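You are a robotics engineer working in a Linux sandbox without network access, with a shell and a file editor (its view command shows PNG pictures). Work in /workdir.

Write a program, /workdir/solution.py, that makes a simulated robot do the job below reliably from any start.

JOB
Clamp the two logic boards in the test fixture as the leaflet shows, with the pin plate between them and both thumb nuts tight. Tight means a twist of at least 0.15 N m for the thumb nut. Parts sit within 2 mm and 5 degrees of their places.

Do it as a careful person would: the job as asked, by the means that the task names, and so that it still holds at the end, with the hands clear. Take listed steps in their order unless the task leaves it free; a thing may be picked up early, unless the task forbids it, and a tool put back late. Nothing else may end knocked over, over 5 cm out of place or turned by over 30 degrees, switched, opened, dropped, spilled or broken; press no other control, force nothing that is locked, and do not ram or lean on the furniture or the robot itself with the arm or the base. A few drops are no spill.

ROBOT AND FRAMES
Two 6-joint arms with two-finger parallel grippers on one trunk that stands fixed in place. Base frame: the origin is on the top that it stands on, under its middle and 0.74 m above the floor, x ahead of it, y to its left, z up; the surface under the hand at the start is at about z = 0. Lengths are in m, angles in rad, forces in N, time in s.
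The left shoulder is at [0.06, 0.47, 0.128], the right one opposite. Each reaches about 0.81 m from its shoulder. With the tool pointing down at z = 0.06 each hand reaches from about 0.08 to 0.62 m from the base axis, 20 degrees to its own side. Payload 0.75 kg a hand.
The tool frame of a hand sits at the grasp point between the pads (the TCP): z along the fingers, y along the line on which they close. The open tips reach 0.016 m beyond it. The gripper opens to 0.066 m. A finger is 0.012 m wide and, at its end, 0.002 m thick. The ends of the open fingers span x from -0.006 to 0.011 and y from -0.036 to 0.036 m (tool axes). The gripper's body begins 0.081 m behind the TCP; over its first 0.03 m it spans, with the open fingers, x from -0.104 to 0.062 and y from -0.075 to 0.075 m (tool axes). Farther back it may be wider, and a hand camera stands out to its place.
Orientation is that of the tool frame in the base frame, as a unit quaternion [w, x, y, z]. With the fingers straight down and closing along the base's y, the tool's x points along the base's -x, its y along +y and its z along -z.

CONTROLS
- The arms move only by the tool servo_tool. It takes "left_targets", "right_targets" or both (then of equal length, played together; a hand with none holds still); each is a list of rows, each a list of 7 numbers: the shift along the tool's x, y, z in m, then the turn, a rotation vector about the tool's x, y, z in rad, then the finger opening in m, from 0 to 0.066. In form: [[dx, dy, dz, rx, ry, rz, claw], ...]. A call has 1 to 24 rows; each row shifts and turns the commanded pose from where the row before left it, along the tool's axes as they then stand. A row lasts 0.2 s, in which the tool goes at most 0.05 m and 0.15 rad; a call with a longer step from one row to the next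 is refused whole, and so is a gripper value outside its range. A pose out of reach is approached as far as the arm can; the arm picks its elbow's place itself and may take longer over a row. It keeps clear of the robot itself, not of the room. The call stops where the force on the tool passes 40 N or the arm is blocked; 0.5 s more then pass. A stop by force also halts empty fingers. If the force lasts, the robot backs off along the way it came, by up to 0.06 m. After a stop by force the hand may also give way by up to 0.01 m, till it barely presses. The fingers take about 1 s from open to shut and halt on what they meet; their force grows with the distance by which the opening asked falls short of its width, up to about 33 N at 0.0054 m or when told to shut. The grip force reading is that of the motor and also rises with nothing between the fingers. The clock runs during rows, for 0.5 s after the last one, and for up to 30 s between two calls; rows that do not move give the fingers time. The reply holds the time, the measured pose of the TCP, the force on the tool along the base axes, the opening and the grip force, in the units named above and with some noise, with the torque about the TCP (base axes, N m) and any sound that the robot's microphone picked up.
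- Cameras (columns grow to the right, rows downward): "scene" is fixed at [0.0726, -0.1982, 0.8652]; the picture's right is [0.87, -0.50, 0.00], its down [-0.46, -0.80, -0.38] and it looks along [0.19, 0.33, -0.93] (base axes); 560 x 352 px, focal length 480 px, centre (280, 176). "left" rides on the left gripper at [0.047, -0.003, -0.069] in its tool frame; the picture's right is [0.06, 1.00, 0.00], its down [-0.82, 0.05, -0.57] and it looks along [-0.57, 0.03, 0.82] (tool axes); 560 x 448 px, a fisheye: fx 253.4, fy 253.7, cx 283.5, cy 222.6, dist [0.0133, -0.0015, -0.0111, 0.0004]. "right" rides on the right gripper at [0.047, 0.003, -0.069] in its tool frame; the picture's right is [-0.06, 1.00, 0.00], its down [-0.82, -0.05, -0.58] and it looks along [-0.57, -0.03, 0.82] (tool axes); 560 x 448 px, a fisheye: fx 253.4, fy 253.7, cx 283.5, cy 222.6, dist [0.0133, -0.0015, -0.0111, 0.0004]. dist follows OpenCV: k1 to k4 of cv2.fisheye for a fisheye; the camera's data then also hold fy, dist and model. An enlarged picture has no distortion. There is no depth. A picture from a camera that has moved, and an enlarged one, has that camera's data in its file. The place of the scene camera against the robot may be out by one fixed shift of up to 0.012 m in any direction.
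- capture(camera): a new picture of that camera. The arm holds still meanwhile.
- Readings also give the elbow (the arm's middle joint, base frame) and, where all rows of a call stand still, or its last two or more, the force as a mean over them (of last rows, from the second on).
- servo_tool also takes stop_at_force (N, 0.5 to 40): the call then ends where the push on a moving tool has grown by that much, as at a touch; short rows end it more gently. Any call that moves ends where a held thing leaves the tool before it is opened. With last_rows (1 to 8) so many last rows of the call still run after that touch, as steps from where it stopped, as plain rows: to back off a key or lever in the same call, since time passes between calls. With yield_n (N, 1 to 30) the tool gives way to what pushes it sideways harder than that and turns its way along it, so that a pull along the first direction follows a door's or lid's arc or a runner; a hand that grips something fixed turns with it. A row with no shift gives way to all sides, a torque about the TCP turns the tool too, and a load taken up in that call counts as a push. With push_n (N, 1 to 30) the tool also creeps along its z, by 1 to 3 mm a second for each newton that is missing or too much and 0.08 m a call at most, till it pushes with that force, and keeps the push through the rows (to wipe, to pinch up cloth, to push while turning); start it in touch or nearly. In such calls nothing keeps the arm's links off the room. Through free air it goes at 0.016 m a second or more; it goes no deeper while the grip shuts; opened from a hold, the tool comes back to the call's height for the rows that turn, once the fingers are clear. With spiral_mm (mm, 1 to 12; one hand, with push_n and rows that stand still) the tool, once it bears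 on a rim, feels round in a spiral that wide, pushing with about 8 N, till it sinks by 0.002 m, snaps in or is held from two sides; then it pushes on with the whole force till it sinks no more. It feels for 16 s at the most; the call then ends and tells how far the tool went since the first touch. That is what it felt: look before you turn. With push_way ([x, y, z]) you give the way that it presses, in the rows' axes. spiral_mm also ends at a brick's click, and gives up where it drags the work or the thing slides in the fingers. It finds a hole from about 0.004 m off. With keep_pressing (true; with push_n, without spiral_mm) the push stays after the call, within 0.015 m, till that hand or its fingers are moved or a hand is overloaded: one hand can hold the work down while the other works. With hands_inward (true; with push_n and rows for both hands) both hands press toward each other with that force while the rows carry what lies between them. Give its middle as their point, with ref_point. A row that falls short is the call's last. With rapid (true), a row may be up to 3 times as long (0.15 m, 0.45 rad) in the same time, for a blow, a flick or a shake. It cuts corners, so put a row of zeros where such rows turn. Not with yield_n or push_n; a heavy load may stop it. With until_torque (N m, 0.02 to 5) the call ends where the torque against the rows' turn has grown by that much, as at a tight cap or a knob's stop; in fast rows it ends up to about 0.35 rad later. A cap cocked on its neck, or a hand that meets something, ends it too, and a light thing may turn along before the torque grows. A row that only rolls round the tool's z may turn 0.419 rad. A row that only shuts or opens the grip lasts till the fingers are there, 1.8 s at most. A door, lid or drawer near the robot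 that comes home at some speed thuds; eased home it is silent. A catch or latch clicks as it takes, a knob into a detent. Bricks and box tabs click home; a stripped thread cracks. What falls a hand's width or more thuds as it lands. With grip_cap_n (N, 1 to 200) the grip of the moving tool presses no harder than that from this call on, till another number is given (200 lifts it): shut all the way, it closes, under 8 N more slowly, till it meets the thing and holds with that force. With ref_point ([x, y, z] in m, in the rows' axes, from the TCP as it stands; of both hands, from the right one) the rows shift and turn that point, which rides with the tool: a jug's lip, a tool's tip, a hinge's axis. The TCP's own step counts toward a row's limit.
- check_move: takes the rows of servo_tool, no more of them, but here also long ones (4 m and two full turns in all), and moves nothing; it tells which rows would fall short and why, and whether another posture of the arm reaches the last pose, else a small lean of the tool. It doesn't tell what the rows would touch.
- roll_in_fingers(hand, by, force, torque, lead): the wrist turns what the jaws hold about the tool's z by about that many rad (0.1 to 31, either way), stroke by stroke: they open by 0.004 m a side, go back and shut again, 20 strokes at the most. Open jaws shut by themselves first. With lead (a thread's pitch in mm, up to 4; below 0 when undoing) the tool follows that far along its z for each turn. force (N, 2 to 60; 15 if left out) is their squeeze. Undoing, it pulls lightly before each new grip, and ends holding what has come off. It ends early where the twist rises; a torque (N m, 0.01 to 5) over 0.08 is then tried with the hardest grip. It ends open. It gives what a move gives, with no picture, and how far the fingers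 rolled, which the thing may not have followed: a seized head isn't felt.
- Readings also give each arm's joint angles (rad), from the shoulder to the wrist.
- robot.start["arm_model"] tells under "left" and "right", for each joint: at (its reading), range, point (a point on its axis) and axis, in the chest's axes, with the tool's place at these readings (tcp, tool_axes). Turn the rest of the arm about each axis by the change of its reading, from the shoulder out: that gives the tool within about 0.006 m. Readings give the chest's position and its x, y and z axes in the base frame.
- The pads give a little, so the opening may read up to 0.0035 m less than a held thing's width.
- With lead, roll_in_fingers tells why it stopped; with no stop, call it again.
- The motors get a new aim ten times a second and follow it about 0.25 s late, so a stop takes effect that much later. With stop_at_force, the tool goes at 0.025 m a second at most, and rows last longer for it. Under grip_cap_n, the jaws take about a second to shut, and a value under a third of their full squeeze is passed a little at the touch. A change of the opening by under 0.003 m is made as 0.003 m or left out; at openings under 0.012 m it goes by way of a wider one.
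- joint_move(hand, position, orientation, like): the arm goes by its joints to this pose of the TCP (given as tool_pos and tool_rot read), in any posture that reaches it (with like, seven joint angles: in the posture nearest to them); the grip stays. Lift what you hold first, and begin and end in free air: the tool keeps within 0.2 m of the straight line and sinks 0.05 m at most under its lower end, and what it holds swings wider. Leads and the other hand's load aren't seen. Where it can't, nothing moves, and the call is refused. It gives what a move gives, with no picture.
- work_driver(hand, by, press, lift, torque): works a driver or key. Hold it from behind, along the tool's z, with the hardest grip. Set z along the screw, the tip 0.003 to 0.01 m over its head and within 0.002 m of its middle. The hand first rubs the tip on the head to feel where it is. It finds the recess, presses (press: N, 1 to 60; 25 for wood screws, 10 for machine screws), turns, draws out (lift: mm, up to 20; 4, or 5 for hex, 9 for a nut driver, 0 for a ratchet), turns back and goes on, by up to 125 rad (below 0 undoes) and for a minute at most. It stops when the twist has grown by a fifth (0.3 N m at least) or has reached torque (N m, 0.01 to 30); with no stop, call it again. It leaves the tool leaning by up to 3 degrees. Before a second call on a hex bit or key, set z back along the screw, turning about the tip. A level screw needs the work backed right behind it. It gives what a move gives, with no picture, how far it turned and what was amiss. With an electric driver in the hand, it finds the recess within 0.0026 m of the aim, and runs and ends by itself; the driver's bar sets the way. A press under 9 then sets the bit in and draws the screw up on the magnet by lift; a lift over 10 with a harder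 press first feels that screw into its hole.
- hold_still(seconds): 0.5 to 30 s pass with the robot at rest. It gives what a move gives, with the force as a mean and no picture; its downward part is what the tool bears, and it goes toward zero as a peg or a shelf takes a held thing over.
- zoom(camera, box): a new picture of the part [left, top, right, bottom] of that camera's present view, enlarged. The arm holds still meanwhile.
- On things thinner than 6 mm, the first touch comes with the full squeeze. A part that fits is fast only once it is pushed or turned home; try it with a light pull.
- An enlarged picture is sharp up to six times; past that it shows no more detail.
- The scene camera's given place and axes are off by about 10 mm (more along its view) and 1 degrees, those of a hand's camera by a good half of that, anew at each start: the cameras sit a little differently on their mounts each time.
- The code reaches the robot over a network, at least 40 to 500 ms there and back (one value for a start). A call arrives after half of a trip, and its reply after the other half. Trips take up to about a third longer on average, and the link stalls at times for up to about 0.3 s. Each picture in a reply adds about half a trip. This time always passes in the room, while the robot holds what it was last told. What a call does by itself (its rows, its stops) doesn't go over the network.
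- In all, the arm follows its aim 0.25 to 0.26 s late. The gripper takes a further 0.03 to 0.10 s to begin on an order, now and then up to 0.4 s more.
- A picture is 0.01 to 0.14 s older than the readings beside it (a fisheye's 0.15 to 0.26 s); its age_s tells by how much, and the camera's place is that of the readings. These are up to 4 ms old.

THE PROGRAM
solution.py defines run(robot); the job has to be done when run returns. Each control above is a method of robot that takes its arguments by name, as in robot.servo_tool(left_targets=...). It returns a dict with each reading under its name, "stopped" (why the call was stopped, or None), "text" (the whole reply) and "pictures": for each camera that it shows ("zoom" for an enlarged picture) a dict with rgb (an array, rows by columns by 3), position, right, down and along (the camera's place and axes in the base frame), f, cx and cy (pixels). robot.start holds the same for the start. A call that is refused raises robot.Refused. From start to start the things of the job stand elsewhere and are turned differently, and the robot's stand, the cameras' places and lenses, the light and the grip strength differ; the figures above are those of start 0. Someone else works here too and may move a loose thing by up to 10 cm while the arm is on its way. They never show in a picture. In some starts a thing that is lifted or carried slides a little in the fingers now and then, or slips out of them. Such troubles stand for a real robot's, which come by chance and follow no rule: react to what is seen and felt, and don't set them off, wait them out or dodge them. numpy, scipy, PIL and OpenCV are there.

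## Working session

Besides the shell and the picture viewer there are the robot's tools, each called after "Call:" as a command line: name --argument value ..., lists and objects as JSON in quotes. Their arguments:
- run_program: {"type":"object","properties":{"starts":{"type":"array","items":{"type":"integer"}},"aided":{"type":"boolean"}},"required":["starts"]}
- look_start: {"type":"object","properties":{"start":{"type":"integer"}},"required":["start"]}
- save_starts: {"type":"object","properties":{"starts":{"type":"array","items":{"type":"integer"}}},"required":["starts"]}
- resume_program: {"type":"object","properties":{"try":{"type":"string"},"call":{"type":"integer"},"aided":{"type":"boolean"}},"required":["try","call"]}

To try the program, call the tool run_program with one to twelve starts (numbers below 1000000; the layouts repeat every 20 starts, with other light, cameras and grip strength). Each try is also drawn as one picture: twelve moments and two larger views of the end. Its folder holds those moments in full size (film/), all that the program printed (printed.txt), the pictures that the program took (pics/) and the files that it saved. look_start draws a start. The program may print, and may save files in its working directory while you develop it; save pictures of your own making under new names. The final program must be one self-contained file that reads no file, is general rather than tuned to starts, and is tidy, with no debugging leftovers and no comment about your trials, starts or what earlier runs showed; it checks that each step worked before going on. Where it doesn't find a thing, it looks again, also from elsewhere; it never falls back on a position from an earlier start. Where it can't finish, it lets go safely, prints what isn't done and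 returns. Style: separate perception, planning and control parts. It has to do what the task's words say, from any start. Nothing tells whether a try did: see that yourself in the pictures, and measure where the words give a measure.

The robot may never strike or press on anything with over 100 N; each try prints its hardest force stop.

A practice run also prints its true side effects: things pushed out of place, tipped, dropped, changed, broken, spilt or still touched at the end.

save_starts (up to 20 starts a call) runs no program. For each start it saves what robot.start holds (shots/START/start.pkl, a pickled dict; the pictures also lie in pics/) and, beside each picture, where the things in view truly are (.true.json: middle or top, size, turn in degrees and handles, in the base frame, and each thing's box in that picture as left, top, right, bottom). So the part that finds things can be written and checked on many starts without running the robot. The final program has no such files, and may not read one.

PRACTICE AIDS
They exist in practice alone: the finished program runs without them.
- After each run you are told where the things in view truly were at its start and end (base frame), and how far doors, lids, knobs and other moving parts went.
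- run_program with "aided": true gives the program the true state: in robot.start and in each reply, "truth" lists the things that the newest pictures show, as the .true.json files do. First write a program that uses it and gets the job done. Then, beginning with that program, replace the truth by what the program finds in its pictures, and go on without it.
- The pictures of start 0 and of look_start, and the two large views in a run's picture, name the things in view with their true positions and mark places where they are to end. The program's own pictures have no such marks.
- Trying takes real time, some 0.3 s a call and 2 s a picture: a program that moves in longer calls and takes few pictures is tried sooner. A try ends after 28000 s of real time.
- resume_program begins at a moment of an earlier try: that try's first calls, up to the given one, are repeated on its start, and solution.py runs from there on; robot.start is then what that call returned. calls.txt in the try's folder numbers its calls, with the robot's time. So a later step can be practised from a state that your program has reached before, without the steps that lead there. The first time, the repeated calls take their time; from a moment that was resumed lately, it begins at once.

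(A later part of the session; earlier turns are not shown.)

```bash
cd /workdir && ls && wc -l src/*.py solution.py && cat dev/build.sh && cat dev/place.py && cat dev/debug.py
```

```text
dev
pics
runs
shots
solution.py
solution_034.py
solution_043.py
solution_045.py
src
src_034
src_040
src_043
src_045
start0
    89 src/00_head.py
   581 src/10_perception.py
   361 src/20_planning.py
   243 src/30_control.py
   177 src/35_bench.py
   291 src/40_job.py
  1750 solution.py
  3492 total
#!/bin/bash
# usage: build.sh [extra files appended]
cd /workdir
python3 - "$@" <<'PY'
import sys,glob
parts=[open(f).read().strip('\n') for f in sorted(glob.glob('src/[0-9]*.py'))+sys.argv[1:]]
open('solution.py','w').write('\n\n\n'.join(parts)+'\n')
PY
python3 -m py_compile solution.py && rm -rf __pycache__
# ---- development: sets each part down once in an awkward place, from a small height ----
_DROPPED=set()
_thread_on=Job.thread_on
def _thread_on2(s,plan,lowest):
    hand,part=plan.hand,plan.thing.part
    key=len(s.to_do)
    if key in _DROPPED: return _thread_on(s,plan,lowest)
    _DROPPED.add(key)
    rng=np.random.default_rng(int(abs(s.hands[0].robot.start['left_tool_pos'][0])*1e4)+key)
    side=-1 if hand.side=='left' else 1
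    if part.turns:
        spots=[(side*62,-22,20,44),(side*80,-25,70,34),(side*20,-42,5,34),(side*83,0,90,34),(side*45,24,0,44),(side*45,-50,0,34)]
    else: spots=[(side*52,-26,0,54),(side*20,0,0,54),(side*40,55,0,30),(side*80,0,0,30)]
    x,y,yaw,z=spots[rng.integers(len(spots))];_say('INJECT',part.name,x,y,yaw,z)
    if part is BAR: z=62
    t=hand.fixture@flat(x*MM,y*MM,z*MM,side*yaw*DEG)@plan.goal@inverse(s.held)
    if np.isinf(strain(hand,[t,raised(t,.05)])): t=hand.fixture@flat(x*MM,y*MM,z*MM,-side*yaw*DEG)@plan.goal@inverse(s.held)
    hand.travel(raised(t,max(0,62-z)*MM));hand.lower(t)
    hand.set_opening(part.size[1]+8*MM);hand.robot.hold_still(seconds=1);hand.lift(40*MM);hand.set_opening(0)
    raise Trouble(f'INJECTED at {x} {y} {yaw}')
Job.thread_on=_thread_on2
# ---- development logger (not part of the final program) ----
import pickle as _pickle, traceback as _tb, inspect as _inspect
_LOG=[];_PICS=[];_N=[0];_OUT=open('trace.txt','w')
np.set_printoptions(suppress=True,precision=1,linewidth=200)
def _say(*a): print(*a,file=_OUT,flush=True)
def _d6(a,b): return difference(a,b)/np.repeat([MM,DEG],3)
def _where(): return '/'.join(f.function for f in _inspect.stack(0)[2:7][::-1] if not f.function.startswith(('_','<','w_','persist','move','mount')))
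_REPLAY=None
_CALLS=[];_MOVES=[]
def _pack(r): return {**{k:v for k,v in r.items() if k not in('pictures','truth')},'pictures':{c:{**{k:v for k,v in p.items() if k!='rgb'},'png':cv2.imencode('.png',np.asarray(p['rgb'],np.uint8))[1]} for c,p in r.get('pictures',{}).items()}}
def _unpack(r): return {**r,'pictures':{c:{**p,'rgb':cv2.imdecode(p['png'],1)} for c,p in r['pictures'].items()}}
class _Proxy:
    def __init__(s,r):
        s.r=r;s.Refused=r.Refused;s.old=[]
        if _REPLAY:
            calls=_pickle.load(open(f'/workdir/runs/{_REPLAY[0]}/log.pkl','rb'))[2];s.start=_unpack(calls[0][2]);s.old=calls[1:_REPLAY[1]+1]
        else: s.start=r.start
        _CALLS.append(('start',{},_pack(s.start)))
    def __getattr__(s,n):
        def w_(**k):
            if s.old:
                e=s.old.pop(0);assert e[0]==n,(e[0],n,_N[0]);out=_unpack(e[2])
                if not s.old: _say('=========== live')
            else:
                try: out=getattr(s.r,n)(**k)
                except s.Refused as e: _say('REFUSED',n,e);raise
            _N[0]+=1;_CALLS.append((n,k,_pack(out)))
            extra=[l for l in out['text'].split('\n') if not l.startswith(('chest','left_','right_','clock','left joints','right joints'))]
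            if n not in('servo_tool','zoom','capture','joint_move'):
                h=k.get('hand','left');_say(f'[{_N[0]}]',n,k,'->',extra,[out.get(h+x) for x in('_tool_pos','_ft_force','_moment','_grip_width','_joint angles')],out.get('clock'))
            elif n in('servo_tool','joint_move') and extra: _say(f'[{_N[0]}]  TEXT',extra)
            return out
        return w_
_vi=View.__init__
def _view_init(s,picture,gain):
    _vi(s,picture,gain);s.k=len(_PICS);s.call=_N[0]
    ps=_CALLS[-1][2]['pictures'];_PICS.append((next((p for p in ps.values() if np.array_equal(p['position'],picture['position'])),None),gain))
View.__init__=_view_init
def _wrap(name):
    f=globals()[name]
    def w_(view,*a,**k):
        hid=cv2.imencode('.png',view.hidden)[1];out=f(view,*a,**k)
        args=[x.name if isinstance(x,Part) else [(p.part.name,p.frame) for p in x] if isinstance(x,(list,tuple)) and len(x) and isinstance(x[0],Thing) else list(x) if isinstance(x,list) else x.patches if isinstance(x,Lettering) else x for x in a]
        guess=a[1][0] if name=='fit_part' else next(x for x in a if isinstance(x,np.ndarray))
        _LOG.append((name,view.k,hid,args,k,(out.frame,out.support,out.share),_where()))
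        _say(f'  #{len(_LOG)-1} pic{view.k}@{view.call} {_where()}:{name} {args[0] if name=="fit_part" else ""} {_d6(guess,out.frame)} n={out.support} share={out.share:.2f}')
        return out
    globals()[name]=w_
for _n in ('fit_part','track_fixture','acquire_fixture','find_tool'): _wrap(_n)
_go=Arm.go
def _go2(s,target,*a,**k):
    r0=s.reading;q0=s.joints
    try:
        _go(s,target,*a,**k);_MOVES.append((s.side,_where(),q0,s.chain.solve(target),s.chain.follow(s.command,s.joints),s.joints,np.hypot(*(s.reading[:2,3]-s.chain.shoulder[:2])),s.reading,target,k.get('free',True),s.force))
    finally: _say(f'[{_N[0]}] {s.side[0]} {_where()} step {gap(r0,target)[:3]*1e3} miss {gap(target,s.reading)[:3]*1e3} F {s.force} p {s.pressing:.1f} w {s.width*1e3:.1f}')
Arm.go=_go2
_so=Arm.set_opening
def _so2(s,*a,**k):
    _so(s,*a,**k);_say(f'[{_N[0]}] {s.side[0]} opening {a} -> {s.width*1e3:.1f} g {_CALLS[-1][2][s.side+"_grasp_force"]} F {s.force}')
Arm.set_opening=_so2
_sight=Bench.sight
def _sight2(s,hand,part,*a,**k):
    f=_sight(s,hand,part,*a,**k);rel=inverse(hand.fixture)@f
    _say(f'  == {part.name} in fixture {rel[:3,3]*1e3} tilt {rel[:2,2]/DEG} yaw {yaw_of(rel)/DEG:.1f} | fixture {hand.fixture[:3,3]*1e3} {yaw_of(hand.fixture)/DEG:.1f} lean {rotation_vector(hand.lean)/DEG} | in hand {(inverse(hand.tool)@f)[:3,3]*1e3}')
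    return f
Bench.sight=_sight2
_roll=Arm.roll
def _roll2(s,angle,*a,**k):
    out=_roll(s,angle,*a,**k)
    _say(f'[{_N[0]}] {s.side[0]} {_where()} roll {angle:.2f} -> q6 {s.wrist:.2f} twist {s.twist:.3f} pos {s.reading[:3,3]*1e3} F {s.force} w {s.width*1e3:.1f}');return out
Arm.roll=_roll2
_follow=Bench.follow
def _follow2(s,hand,part,*a,**k):
    f=_follow(hand,part,*a,**k);rel=inverse(hand.fixture)@f
    if 'sight' not in _where(): _say(f'  -- {part.name} in fixture {rel[:3,3]*1e3} tilt {rel[:2,2]/DEG} | in hand {(inverse(hand.tool)@f)[:3,3]*1e3}')
    return f
Bench.follow=_follow2
_print=print
def print(*a,**k):
    if 'file' not in k: _say('PRINT',*a)
    _print(*a,**k)
_run=run
def run(robot):
    try: _run(_Proxy(robot))
    except BaseException: _say(_tb.format_exc());raise
    finally: _pickle.dump((_PICS,_LOG,_CALLS,_MOVES),open('log.pkl','wb'))
_cs=choose_shove
def choose_shove(plan,things,earlier):
    w=_cs(plan,things,earlier);f=plan.thing.frame
    _say('WAY',f'len {w.length*1e3:.0f} open {w.opening*1e3:.0f} cost {w.cost*1e3:.1f}',f[:3,:3].T@w.way*10,'near',[(inverse(f)@t.frame)[:2,3]*1e3 for t in things if apart(t.frame,f)<.07]);return w
```

```bash
cd /workdir && cat src/00_head.py src/20_planning.py
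```

```text
"""Clamps two logic boards and the pin plate in the test fixture and tightens both thumb nuts.

The file has six parts: geometry, perception, planning, control, the bench and the job itself.
Poses are 4 x 4 matrices. A thing's own frame lies in the middle of its underside, x along
its length (ports at -x) and z up. Lengths are in m unless multiplied by MM.
"""
from dataclasses import dataclass, replace
from itertools import product

import cv2
import numpy as np
from scipy.spatial.transform import Rotation

MM = 1e-3
DEG = np.pi / 180


# ======================================================================================
# Geometry
# ======================================================================================

def rotation(vector):
    return Rotation.from_rotvec(vector).as_matrix()


def rotation_vector(matrix):
    return Rotation.from_matrix(matrix).as_rotvec()


def pose(turn=np.eye(3), place=(0, 0, 0)):
    result = np.eye(4)
    result[:3, :3], result[:3, 3] = turn, place
    return result


def flat(x=0.0, y=0.0, z=0.0, yaw=0.0):
    """A level pose."""
    return pose(rotation([0, 0, yaw]), (x, y, z))


def inverse(frame):
    return pose(frame[:3, :3].T, -frame[:3, :3].T @ frame[:3, 3])


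def transform(frame, points):
    return np.asarray(points) @ frame[:3, :3].T + frame[:3, 3]


def nudge(step):
    """The pose made of a shift and a rotation vector."""
    return pose(rotation(step[3:]), step[:3])


def difference(start, end):
    """The shift and rotation vector that lead from one pose to another, in the first one's axes."""
    change = inverse(start) @ end
    return np.r_[change[:3, 3], rotation_vector(change[:3, :3])]


def yaw_of(frame):
    return np.arctan2(frame[1, 0], frame[0, 0])


def tilt_of(frame):
    return np.arccos(np.clip(frame[2, 2], -1, 1))


def levelled(frame):
    return flat(*frame[:3, 3], yaw_of(frame))


def raised(frame, height):
    return flat(z=height) @ frame


def tilted(frame, degrees, pivot):
    """A pose turned about its own x and y, round a point on its z."""
    return frame @ flat(z=pivot) @ pose(rotation(np.r_[degrees, 0] * DEG)) @ flat(z=-pivot)


def apart(one, other):
    """The level distance between two poses."""
    return np.linalg.norm(one[:2, 3] - other[:2, 3])


def wrap(angle, period=2 * np.pi):
    return (angle + period / 2) % period - period / 2


# ======================================================================================
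# Planning: kinematics, paths and grips
# ======================================================================================

class Trouble(Exception):
    """A step did not work out."""


class FixtureLost(Trouble):
    """The fixture is not where it was."""


def gap(start, end):
    """The shift and rotation vector that lead from one pose to another, in the base's axes."""
    return np.r_[end[:3, 3] - start[:3, 3], rotation_vector(end[:3, :3] @ start[:3, :3].T)]


def bearing(start, end):
    return np.arctan2(end[1] - start[1], end[0] - start[0])


class Chain:
    """An arm's kinematics, from the model in robot.start."""

    def __init__(self, start, side):
        model = start['arm_model'][side]
        self.used = [i for i, axis in enumerate(model['axis']) if any(axis)]
        chest = pose(Rotation.from_matrix(np.transpose(start['chest axes'])).as_matrix(), start['chest position'])
        self.points = transform(chest, np.array(model['point'])[self.used])
        self.axes = np.array(model['axis'])[self.used] @ chest[:3, :3].T
        self.axes /= np.linalg.norm(self.axes, axis=1)[:, None]
        self.home = np.array(model['at'])[self.used]
        self.limits = np.array(model['range'])[self.used]
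        self.tool = chest @ pose(Rotation.from_matrix(np.transpose(model['tool_axes'])).as_matrix(), model['tcp'])
        self.shoulder = self.points[1]

    def forward(self, joints):
        """The tool's pose and its Jacobian (base axes)."""
        frame, points, axes = np.eye(4), [], []
        turns = Rotation.from_rotvec(self.axes * (joints - self.home)[:, None]).as_matrix()
        for turn, point, axis in zip(turns, self.points, self.axes):
            points.append(transform(frame, point))
            axes.append(frame[:3, :3] @ axis)
            frame = frame @ pose(turn, point - turn @ point)
        frame = frame @ self.tool
        return frame, np.hstack([np.cross(axes, frame[:3, 3] - np.array(points)), axes]).T

    def follow(self, target, joints):
        """The joint angles near the given ones that reach a pose, or None."""
        for _ in range(30):
            frame, jacobian = self.forward(joints)
            error = gap(frame, target)
            if np.abs(error).max() < 1e-5:
                return joints
            step = np.linalg.solve(jacobian.T @ jacobian + 1e-6 * np.eye(6), jacobian.T @ error)
            joints = joints + step * min(1, 0.4 / np.abs(step).max())
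        return None

    def solve(self, target, margin=0.03):
        """The elbow-up joint angles that reach a pose and keep this far from their limits, or None."""
        seed = self.home.copy()
        swing = bearing(self.shoulder, target[:3, 3]) - bearing(self.shoulder, self.tool[:3, 3])
        seed[0] += wrap(swing) * self.axes[0, 2]
        seed[5] += wrap(yaw_of(target) - yaw_of(self.tool) - swing) * self.axes[5, 2]
        joints = self.follow(target, seed)
        if joints is None:
            return None
        joints[5] = wrap(joints[5])
        inside = (joints > self.limits[:, 0] + margin) & (joints < self.limits[:, 1] - margin)
        return joints if inside.all() else None

    def within_reach(self, target):
        """A pose, drawn in a little toward the shoulder if it lies too far out."""
        inward = (self.shoulder - target[:3, 3]) * (1, 1, 0)
        nearer = (pose(place=share * inward) @ target for share in (0, 0.02, 0.05, 0.1))
        return next((frame for frame in nearer if self.solve(frame) is not None), target)

    def path(self, joints, target, stride):
        """Joint angles, row by row, that take the tool along a straight line and ease in and out."""
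        end = self.solve(target)
        if end is None:
            raise Trouble('a pose is out of reach')
        start = self.forward(joints)[0]
        shift = target[:3, 3] - start[:3, 3]
        turn = max(np.abs(end - joints).max(), abs(end[0] - joints[0]) + abs(end[5] - joints[5]))
        count = int(max(np.linalg.norm(shift) / stride, turn / 0.085)) + 1
        steps = []
        for time in np.arange(1, count + 1) / count:
            share = time * time * (3 - 2 * time)
            between = joints + share * (end - joints)
            steps.append(self.follow(pose(self.forward(between)[0][:3, :3], start[:3, 3] + share * shift), between))
            if steps[-1] is None:
                raise Trouble('a path leaves the reach of the arm')
        return steps

    def yaw_for_roll(self, place, roll):
        """The yaw that the tool has, pointing down at a place, with the wrist rolled this far."""
        return bearing(self.shoulder, place) + np.pi - roll


POINTING_DOWN = pose(np.diag([1.0, -1.0, -1.0]))
TRAVEL_HEIGHT = 95 * MM     # of the TCP over the fixture's foot
STROKE = 2.6                # the wrist turns a nut from -STROKE to STROKE
MOST_LEAN = 20 * DEG        # of the gripper over the bench, so that its body clears the studs
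FIXTURE_SIZE = (132 * MM, 80 * MM)
GRIPPER_BODY = [(x, y, -81 * MM) for x in (-104 * MM, 62 * MM) for y in (-75 * MM, 75 * MM)]
TRUNK_ROOM = 30 * MM        # round the base's axis
# The studs and pins, each as a point on its axis and its radius.
UPRIGHTS = np.array([(x, 0, 42, 7) for x in (-STUD_X, STUD_X)] + [(x, y, 42, 2) for x, y in PINS]) * MM


def grip_pose(part, yaw, pitch=0.0):
    """The tool's pose in the frame of a part that it holds. A round part lies on the wrist's axis."""
    tip = (TIP_MIDDLE if part.turns else 0, 0, TIP_REACH)
    return (flat(z=part.grip_height, yaw=yaw) @ POINTING_DOWN
            @ pose(rotation([0, pitch, 0])) @ pose(place=np.negative(tip)))


def gripped_as(part, frame):
    """The pose that the grip assumes for a part: its own, or if it leans too far, one round its lower edge."""
    axis = np.cross(frame[:3, 2], (0, 0, 1))
    turn = rotation(axis / (np.linalg.norm(axis) + 1e-9) * max(tilt_of(frame) - MOST_LEAN, 0)) @ frame[:3, :3]
    depth = part.size[2] / 2 + part.size[1] / 2 * abs(turn[:, 2] @ frame[:3, 1])
    return pose(turn, middle_of(part, frame)) @ flat(z=-depth)


def clear_opening(part):
    """The opening with which the fingers pass on both sides of a part."""
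    return part.size[1] + 12 * MM


def strain(hand, tools):
    """How awkward these tool poses are for an arm; infinite if one is out of reach."""
    total = 0.0
    for tool in tools:
        joints = hand.chain.solve(hand.as_read(tool), margin=0.12)
        if joints is None:
            return np.inf
        total += 0.1 / joints[2] + 0.02 * joints[5] ** 2
    return total / len(tools)


def room_at(points, fixture, things):
    """How far the nearest of these points is, sideways, from the fixture and from other things."""
    outlines = [(FIXTURE_SIZE, fixture)] + [(thing.part.size[:2], thing.frame) for thing in things]
    return min((np.abs(transform(inverse(frame), points)[:, :2]) - np.divide(size, 2)).max(1).min()
               for size, frame in outlines)


def room_at_uprights(tool, opening, fixture):
    """How far the fingers stay from the fixture's studs and pins, sideways."""
    x, y, _ = transform(inverse(tool) @ fixture, UPRIGHTS[:, :3]).T
    beside = np.maximum(np.abs(x - 2 * MM) - 11 * MM, np.abs(np.abs(y) - opening / 2 - 3 * MM) - 8 * MM)
    return (beside - UPRIGHTS[:, 3]).min()


def into_trunk(tool):
    """How far the gripper's body reaches into the room that the trunk needs."""
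    low, high = np.min(GRIPPER_BODY, 0), np.max(GRIPPER_BODY, 0)
    axis = transform(inverse(tool), (0, 0, transform(tool, (0, 0, low[2]))[2]))
    return max(TRUNK_ROOM - np.maximum(low - axis, axis - high)[:2].max(), 0)


def crowding(tool, opening, fixture, things):
    """How near the fingers come to other things and the gripper to the trunk, and how far it leaves the work area."""
    fingers = transform(tool, [(x, side * (opening / 2 + out), TIP_REACH) for side in (-1, 1)
                               for x, out in ((-7 * MM, 3 * MM), (12 * MM, 8 * MM))])
    overhang = np.linalg.norm(transform(tool, GRIPPER_BODY)[:, :2] - fixture[:2, 3], axis=1).max() - 0.18
    return (np.clip(1 - room_at(fingers, fixture, things) / (10 * MM), 0, 2) + 3 * max(overhang, 0)
            + np.clip(1 - room_at_uprights(tool, opening, fixture) / (3 * MM), 0, 4) + into_trunk(tool) / (10 * MM))


@dataclass
class Plan:
    hand: object
    thing: Thing
    grip: np.ndarray        # the tool in the part's frame
    goal: np.ndarray        # the part's place in the fixture's frame, at height 0

    def repeats(self, other):
        """Whether both plans bring the same hand to the fixture in the same way."""
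        return self.hand is other.hand and np.allclose(self.goal @ self.grip, other.goal @ other.grip, atol=0.03)

    def lookout(self):
        """The tool's pose, high over the part, from which it is looked at before the grip."""
        over = levelled(self.thing.frame) @ self.grip
        return raised(over, max(self.hand.ground + TRAVEL_HEIGHT - over[2, 3], 40 * MM))

    def from_goal(self, frame):
        """A pose of the hand's map, in the frame of the goal."""
        return inverse(self.hand.fixture @ self.goal) @ frame

    def swing(self):
        """How far a flat part has to be turned on its way to the goal."""
        return abs(yaw_of(self.from_goal(self.thing.frame))) * bool(self.thing.part.turns)


def ways_to_place(hand, part, places):
    """The grips and goals among which a hand can choose, each with its cost."""
    for place in places:
        if part.turns:
            for aside, pitch, yaw, turn in product((0, -20, 20), (0, -8, 8, -16, 16), (0, np.pi), range(part.turns)):
                grip = flat(x=aside * MM) @ grip_pose(part, yaw, pitch * DEG)
                yield grip, place @ flat(yaw=turn * np.pi), abs(pitch * DEG) + abs(aside) / 40
        else:
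            at_stud = hand.chain.yaw_for_roll((hand.fixture @ place)[:3, 3], -STROKE) - yaw_of(hand.fixture)
            for yaw in np.arange(0, 360, 30) * DEG:
                yield grip_pose(part, yaw), place @ flat(yaw=at_stud - yaw), 0.0


def is_threaded(part, relative):
    """Whether a pose, given in the frame of the part's goal, is on the pins or studs."""
    return (np.hypot(*relative[:2, 3]) < 10 * MM and tilt_of(relative) < 15 * DEG
            and part.seat - 8 * MM < relative[2, 3] < part.guide_top + 8 * MM)


def choose_plan(hands, choices, places, things, failed):
    """The easiest way to bring one of these things to one of these places. One that is there goes first."""
    best, least = None, np.inf
    for hand, thing in product(hands, choices):
        part, others = thing.part, [other for other in things if other is not thing]
        start = gripped_as(part, thing.frame)
        for grip, goal, cost in ways_to_place(hand, part, places):
            plan = Plan(hand, thing, grip, goal)
            cost += 0.15 * plan.swing() + 0.06 * sum(map(plan.repeats, failed)) ** 2
            if not is_threaded(part, plan.from_goal(thing.frame)):
                cost += 10 + crowding(start @ grip, clear_opening(part), hand.fixture, others)
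            if cost < least:
                tools = [start @ grip, hand.fixture @ raised(goal, part.seat) @ grip]
                tools += [raised(tool, hand.ground + TRAVEL_HEIGHT - tool[2, 3]) for tool in tools]
                cost += strain(hand, tools) if np.isfinite(strain(hand, [plan.lookout()])) else np.inf
            if cost < least:
                best, least = plan, cost
    if best is None:
        raise Trouble(f'neither hand can bring the {choices[0].part.name} to its place')
    return best


def release_pose(plan, held, place):
    """The tool's pose, turned as for the planned grip, that brings the middle of a held part to a place."""
    part, tool = plan.thing.part, place @ plan.grip
    return pose(place=middle_of(part, place) - middle_of(part, tool @ held)) @ tool


def misplacement(part, relative):
    """How far the worse end of a part lies from its goal, sideways."""
    ends = np.array([(side * 0.4 * part.size[0] * bool(part.turns), 0, 0) for side in (-1, 1)])
    turn = wrap(yaw_of(relative), 2 * np.pi / max(part.turns, 1))
    return np.linalg.norm(transform(flat(*relative[:2, 3], 0, turn), ends) - ends, axis=1).max()


def is_seated(part, relative):
    """Whether a pose, given in the frame of the part's goal, is the part's seat."""
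    return (misplacement(part, relative) < 1.8 * MM and abs(relative[2, 3] - part.seat) < 2 * MM
            and tilt_of(relative) < 3.5 * DEG)


# --------------------------------------------------------------------------------------
# Freeing a fallen part that the fingers cannot get round
# --------------------------------------------------------------------------------------

def nearest_wall(point, fixture):
    """The foot of the fixture's side next to a point (x along it, y outward), and half its length."""
    walls = [(fixture @ flat(yaw=k * np.pi / 2) @ flat(y=FIXTURE_SIZE[1 - k % 2] / 2), FIXTURE_SIZE[k % 2] / 2)
             for k in range(4)]
    return max(walls, key=lambda wall: transform(inverse(wall[0]), point)[1])


def propped_at(patch, fixture):
    """The rough pose of a flat part that leans on the fixture, if a patch lies along its side, else None."""
    wall, half = nearest_wall(patch[:3, 3], fixture)
    relative = inverse(wall) @ patch
    x, y, _ = relative[:3, 3]
    if abs(x) < half + 10 * MM and -8 * MM < y < 14 * MM and abs(relative[0, 0]) > 0.95:
        return tilted(wall @ flat(x, 5 * MM, 13 * MM), (-55, 0), 0)
    return None


def is_propped(thing, fixture):
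    """Whether a flat part stands on its long edge and leans on the fixture."""
    relative = inverse(nearest_wall(thing.frame[:3, 3], fixture)[0]) @ thing.frame
    return (thing.part.turns > 0 and relative[1, 2] > np.sin(28 * DEG) and abs(relative[0, 0]) > 0.9
            and -8 * MM < relative[1, 3] < 20 * MM and relative[2, 3] < DECK + 2 * MM)


@dataclass
class Shove:
    """A way to move a part with the fingers' ends."""
    tool: np.ndarray        # the pose in which they are set down
    opening: float
    way: np.ndarray         # the level direction in which they then go
    length: float
    cost: float             # mostly the room that is missing, in m

    def likeness(self, other):
        return max(self.way @ other.way, 0) * (apart(self.tool, other.tool) < 15 * MM)

    def into_trunk(self):
        return max(into_trunk(pose(place=far * self.way) @ self.tool) for far in np.linspace(0, self.length, 4))


def tips_at(point, like):
    """The tool's pose with the fingers' ends at a point, turned like another."""
    return pose(like[:3, :3], point) @ pose(place=(-TIP_MIDDLE, 0, -TIP_REACH))


def shortfall(frame, xs, ys, wanted, fixture, things):
    """How much of the wanted room is missing at a grid of points in a frame."""
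    return max(wanted - room_at(transform(frame, list(product(xs, ys, [0]))), fixture, things), 0)


def pushes(plan, *surroundings):
    """Pushes against an end of a part, till its sides have passed what stands next to them."""
    (length, width, _), fixture = plan.thing.part.size, plan.hand.fixture
    grip, inner = levelled(plan.thing.frame) @ plan.grip, (-width / 4, width / 4)
    beside = [side * (width / 2 + out * MM) for side in (-1, 1) for out in (4, 12)]
    for turn, veer, far in product((0, np.pi), np.array([0, -10, 10]) * DEG, np.arange(15, 70, 10) * MM):
        ahead = flat(*plan.thing.frame[:2, 3], plan.hand.ground, yaw_of(grip) + turn)
        start, way = ahead @ flat(x=-length / 2 - 13 * MM, yaw=veer), np.linspace(0, far, 6)
        landing = shortfall(start, (-7 * MM, 9 * MM), inner, 2 * MM, *surroundings)
        fingers = shortfall(start, way + 15 * MM, [0], 25 * MM, *surroundings)
        front = shortfall(ahead, way + length / 2, inner, 2 * MM, *surroundings)
        sides = shortfall(ahead, (far - 8 * MM, far + 8 * MM), beside, 8 * MM, *surroundings)
        outward = apart(ahead @ flat(x=far), fixture) - apart(ahead, fixture)
        cost = 3 * landing + 0.2 * fingers + front + sides + 0.05 * far + 0.02 * outward
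        yield Shove(tips_at(start[:3, 3], grip), 12 * MM, start[:3, 0], far + 11 * MM, cost)


def drags(plan, *surroundings):
    """Drags with the fingers on a part's top. They go any way, but the fingers may slide."""
    part, frame, far = plan.thing.part, plan.thing.frame, 25 * MM
    tool = tips_at(transform(frame, (0, 0, part.size[2])), levelled(frame) @ plan.grip)
    points = transform(frame, np.vstack([hull(part) * (share, 1, 0) for share in (0, 0.3, 0.6, 1)]))
    for way in circle(0, 0, 0, 1)[:, 0]:
        yield Shove(tool, 0.0, way, far, 10 * MM + 0.3 * (far - room_at(points + far * way, *surroundings)))


def slides(plan, *surroundings):
    """Pushes along the fixture's foot that take a propped part past the corner, where it falls flat."""
    part, frame = plan.thing.part, plan.thing.frame
    wall, half = nearest_wall(frame[:3, 3], plan.hand.fixture)
    middle, end = (inverse(wall) @ frame)[0, 3], part.size[0] / 2
    for sign, past in product((-1, 1), (15 * MM, 30 * MM, end + 5 * MM)):
        start, far = middle - sign * (end + 18 * MM), half + past - sign * middle
        landing = shortfall(wall, [start], [12 * MM], 8 * MM, *surroundings)
        front = shortfall(wall, middle + sign * (end + np.linspace(0, far, 8)), [12 * MM], 8 * MM, *surroundings)
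        cost = 3 * landing + front + 0.1 * far - 0.2 * past
        for stance, beside in ((gripped_as(part, frame), 4 * MM), (levelled(frame), 11 * MM)):
            tool = tips_at(transform(wall, (start, beside, 0)), stance @ plan.grip)
            yield Shove(tool, 0.0, sign * wall[:3, 0], far + 16 * MM, cost + 2 * beside)


def choose_shove(plan, things, earlier):
    """The shove that frees a part best. One that was tried where the part still lies counts less."""
    hand, thing = plan.hand, plan.thing
    if is_propped(thing, hand.fixture):
        kinds = [slides]
    else:
        kinds = [pushes, drags] if middle_of(thing.part, thing.frame)[2] < hand.ground + 14 * MM else [drags]
    return min((shove for kind in kinds for shove in kind(plan, hand.fixture, things)),
               key=lambda shove: shove.cost + 2 * shove.into_trunk() + 10 * MM * sum(map(shove.likeness, earlier)))
```

```bash
cd /workdir && cat src/30_control.py
```

```text
# ======================================================================================
# Control: one arm with its gripper and its camera
# ======================================================================================

FULL_OPENING = 0.066
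MAX_ROWS = 24
ROW_RESOLUTION = np.repeat([0.1 * MM, 0.01 * DEG], 3)
CONTACT = 6.5       # N; more than the joints' friction shows of itself in the upward force


class Arm:
    """Moves an arm by its readings, making up for the sag and the friction of its joints.

    A joint only follows once its aim trails or leads by some slack (the two rows below).
    The slack grows with the load, and is refined from where each free move ends.
    """
    SLACK = np.array([(-2.2, 0, -2.5, -2.5, -3, -3.5), (2.2, -3, -2, 2.5, 3, 3.5)]) * 1e-3
    SLACK_PER_REACH = np.array([(0, -63, -33, 0, 0, 0), (0, 0, 0, 0, 0, 0)]) * 1e-3
    STICKING = np.array([0.8, 2.0, 1.5, 1.5, 1.5, 2.0]) * 1e-3

    def __init__(self, robot, side):
        self.robot, self.side = robot, side
        self.chain = Chain(robot.start, side)
        self.slack = self.SLACK.copy()
        self.opening = FULL_OPENING
        self.sinking_force = 0.0        # the upward force reading while sinking through free air
        self._read(robot.start)
        self.command, self.command_known = self.reading, False

    def _call(self, control, **arguments):
        try:
            return getattr(self.robot, control)(**arguments)
        except self.robot.Refused as refusal:
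            self.command, self.command_known = self.reading, False
            raise Trouble(f'{control} was refused: {refusal}') from refusal

    def _read(self, reply):
        w, x, y, z = reply[self.side + '_tool_rot']
        self.reading = pose(Rotation.from_quat([x, y, z, w]).as_matrix(), reply[self.side + '_tool_pos'])
        angles = np.array(reply[self.side + '_joint angles'])[self.chain.used]
        joints = self.chain.follow(self.reading, angles)
        self.joints = angles if joints is None else joints
        self.width = reply[self.side + '_grip_width']
        self.force = np.array(reply[self.side + '_ft_force'])
        self.twist = -self.reading[:3, 2] @ reply[self.side + '_moment']

    @property
    def wrist(self):
        """How far the last joint is rolled about the tool's z."""
        return self.joints[5] * np.sign(self.chain.axes[5] @ self.chain.tool[:3, 2])

    @property
    def pressing(self):
        """The force with which the tool bears on what is under it."""
        return self.force[2] - self.sinking_force

    @property
    def blocked(self):
        return self.force[2] > CONTACT

    def _aim(self, joints, ways=0.0):
        """The pose to command so that the joints come to these angles, each from its way (-1 to 1)."""
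        reach = np.linalg.norm(self.chain.forward(joints)[0][:2, 3] - self.chain.shoulder[:2])
        trail, lead = self.slack + reach * self.SLACK_PER_REACH
        return self.chain.forward(joints + (lead + trail) / 2 + ways * np.maximum(lead - trail, 0) / 2)[0]

    def _servo(self, rows, **options):
        """Plays rows. If they fall short, as they do next to the trunk, the arm backs away from it and up."""
        reply = self._call('servo_tool', **{self.side + '_targets': rows}, **options)
        self._read(reply)
        if any(name.startswith(self.side + ' hand out of reach') for name in reply):
            away = np.r_[self.reading[:2, 3] / np.hypot(*self.reading[:2, 3]), 1.5] * 3 * MM
            rows = [[*(self.reading[:3, :3].T @ away).tolist(), 0, 0, 0, self.opening]] * 3
            self._read(self._call('servo_tool', **{self.side + '_targets': rows}))
            return 'fell short'
        return reply['stopped']

    def _play(self, aims):
        """Leads the commanded pose through these poses, one row each."""
        for first in range(0, len(aims), MAX_ROWS):
            rows, command = [], self.command
            for aim in aims[first:first + MAX_ROWS]:
                step = np.round(difference(command, aim) / ROW_RESOLUTION) * ROW_RESOLUTION
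                command = command @ nudge(step)
                rows.append([*step.tolist(), self.opening])
            stopped = self._servo(rows)
            self.command = command
            if stopped:
                self.command, self.command_known = self.reading, False
                raise Trouble(f'the {self.side} arm {stopped}')

    def go(self, target, stride=25 * MM, free=True):
        """One straight move to a pose; `free` if nothing is meant to be touched on the way."""
        steps = [self.joints] + self.chain.path(self.joints, target, stride)
        ways = np.clip((np.array(steps[1:]) - ([steps[0]] + steps[:-2])) / self.STICKING, -1, 1)
        sinks = target[2, 3] < self.reading[2, 3] - 5 * MM
        self._play([self._aim(joints, way) for joints, way in zip(steps, [ways[min(1, len(ways) - 1)], *ways])])
        if free and self.command_known and not self.blocked:
            miss = np.clip(steps[-1] - self.joints, -0.012, 0.012)
            self.slack += 0.3 * miss * np.array([1 - ways[-1], 1 + ways[-1]]) / 2
            self.slack = np.clip(self.slack, self.SLACK - 0.02, self.SLACK + 0.02)
            if sinks:
                self.sinking_force = min(self.force[2], 2.5)

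    def set_opening(self, opening):
        """Moves the fingers while the arm rests where it is."""
        self.opening = float(opening)
        self._play([self._aim(self.joints)] * 2)

    def roll(self, angle, pitch=0.0):
        """Turns the wrist, and follows a thread of this pitch."""
        count = int(abs(angle) / (0.14 if pitch else 0.41)) + 1
        turns = np.linspace(0, angle, count + 1)[1:]
        self._play([self.command @ flat(z=pitch * turn / (2 * np.pi), yaw=turn) for turn in turns])

    def wipe(self, shift, force):
        """Draws the tool along by a shift (base axes) while it presses with this force, unless it is held up."""
        count = min(int(np.linalg.norm(shift) / (2.5 * MM)) + 1, MAX_ROWS)
        rows = [[*(self.reading[:3, :3].T @ shift / count).tolist(), 0, 0, 0, self.opening]] * count
        self._servo(rows, push_n=force, stop_at_force=18)
        self.command, self.command_known = self.reading, False

    def twists_over(self, limit):
        """Whether the twist is over a limit in this reading and in the next."""
        if self.twist > limit:
            self.roll(0)
        return self.twist > limit

    def jump(self, target):
        """Goes to a pose by the joints, after which the commanded pose is known exactly."""
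        joints = self.chain.solve(target)
        if joints is None:
            raise Trouble('a pose is out of reach')
        aim, like = self._aim(joints), np.zeros(7)
        like[self.chain.used] = joints
        x, y, z, w = Rotation.from_matrix(aim[:3, :3]).as_quat().tolist()
        reply = self._call('joint_move', hand=self.side, position=aim[:3, 3].tolist(), orientation=[w, x, y, z],
                           like=like.tolist())
        self._read(reply)
        self.command, self.command_known = (self.reading, False) if reply['stopped'] else (aim, True)


class Hand(Arm):
    """An arm with its camera, and its own map of where the fixture is.

    The tool truly leans a few degrees from its reading. The map's poses have that taken out.
    """

    def __init__(self, robot, side):
        super().__init__(robot, side)
        picture = robot.start['pictures'][side]
        self.gain = colour_gain(picture['rgb'])
        self.lens = View(picture, self.gain)
        self.mount = inverse(self.lens.given) @ self.reading      # the tool in the camera's frame
        self.lean = np.eye(3)
        self.levelled_at = self.reading
        self.fixture = None
        self.lettering = None

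    @property
    def tool(self):
        return pose(self.lean @ self.reading[:3, :3], self.reading[:3, 3])

    @property
    def camera(self):
        return self.tool @ inverse(self.mount)

    @property
    def ground(self):
        return 0.0 if self.fixture is None else self.fixture[2, 3]

    @property
    def lean_doubt(self):
        """How much the lean may have changed with the arm's posture since it was measured."""
        change = gap(self.levelled_at, self.reading)
        return (0.1 + 3 * np.linalg.norm(change[:3]) + 0.4 * np.linalg.norm(change[3:])) * DEG

    def as_read(self, tool):
        return pose(self.lean.T @ tool[:3, :3], tool[:3, 3])

    def own_side(self, x, y, z, pitch):
        """The tool's pose at a place that is given for the left hand, pitched by so many degrees."""
        return tilted(flat(x, y * np.sign(self.chain.shoulder[1]), z, np.pi) @ POINTING_DOWN, (0, pitch), 0)

    def look(self, points=None):
        """A picture, enlarged round these points of the map if there are any."""
        if points is None:
            picture = self._call('capture', camera=self.side)['pictures'][self.side]
        else:
            box = self.lens.box_round(transform(inverse(self.camera), points))
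            picture = self._call('zoom', camera=self.side, box=box)['pictures']['zoom']
        view = View(picture, self.gain)
        hide_fingers(view, self.mount, self.width)
        return view

    def level_by(self, seen):
        """Takes the fixture, given in the camera's frame, as the measure of what is level."""
        up = (self.camera @ seen)[:3, 2]
        self.lean = rotation(np.cross(up, (0, 0, 1))) @ self.lean
        self.levelled_at = self.reading
        self.fixture = levelled(self.camera @ seen)

    def move(self, tool, **options):
        self.go(self.as_read(tool), **options)

    def lift(self, height):
        """Draws the tool straight up, from where it may touch something."""
        self.move(raised(self.tool, height), stride=8 * MM, free=False)

    def lower(self, tool):
        """Goes along the tool's z to a nearby pose in short steps. Tells whether it met nothing."""
        way = max((inverse(self.tool) @ tool)[2, 3], 0)
        for rest in np.linspace(way, 0, round(way / (3.5 * MM)) + 1)[1:]:
            self.move(tool @ flat(z=-rest), stride=3 * MM, free=False)
            if self.blocked:
                return False
        return True

    def rise(self):
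        """Goes straight up until it is over everything on the bench."""
        missing = self.ground + TRAVEL_HEIGHT - self.tool[2, 3]
        if missing > 6 * MM:
            self.go(self.chain.within_reach(raised(self.reading, missing)), stride=12 * MM)
        if not self.command_known:
            self.jump(self.reading)

    def travel(self, tool):
        """Goes to a pose over the top of everything on the bench, more gently with something in the fingers."""
        self.rise()
        missing = self.ground + TRAVEL_HEIGHT - tool[2, 3]
        self.move(raised(tool, max(missing, 0)), stride=(25 if self.opening else 14) * MM)
        if missing > 6 * MM:
            self.move(tool, stride=12 * MM)

    def settle(self, tool, sideways, upward, free=True):
        """Goes to a nearby pose and corrects until it is reached about this closely, or something is met."""
        for ease in np.r_[np.ones(5), np.linspace(1.1, 2, 7)]:
            miss = gap(self.tool, tool)
            if max(np.hypot(*miss[:2]) / sideways, abs(miss[2]) / upward, np.abs(miss[3:]).max() / (0.6 * DEG)) < ease:
                return
            self.move(raised(tool, -miss[2]) if abs(miss[2]) < upward / 2 else tool, stride=8 * MM, free=free)
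            if self.blocked:
                return
```

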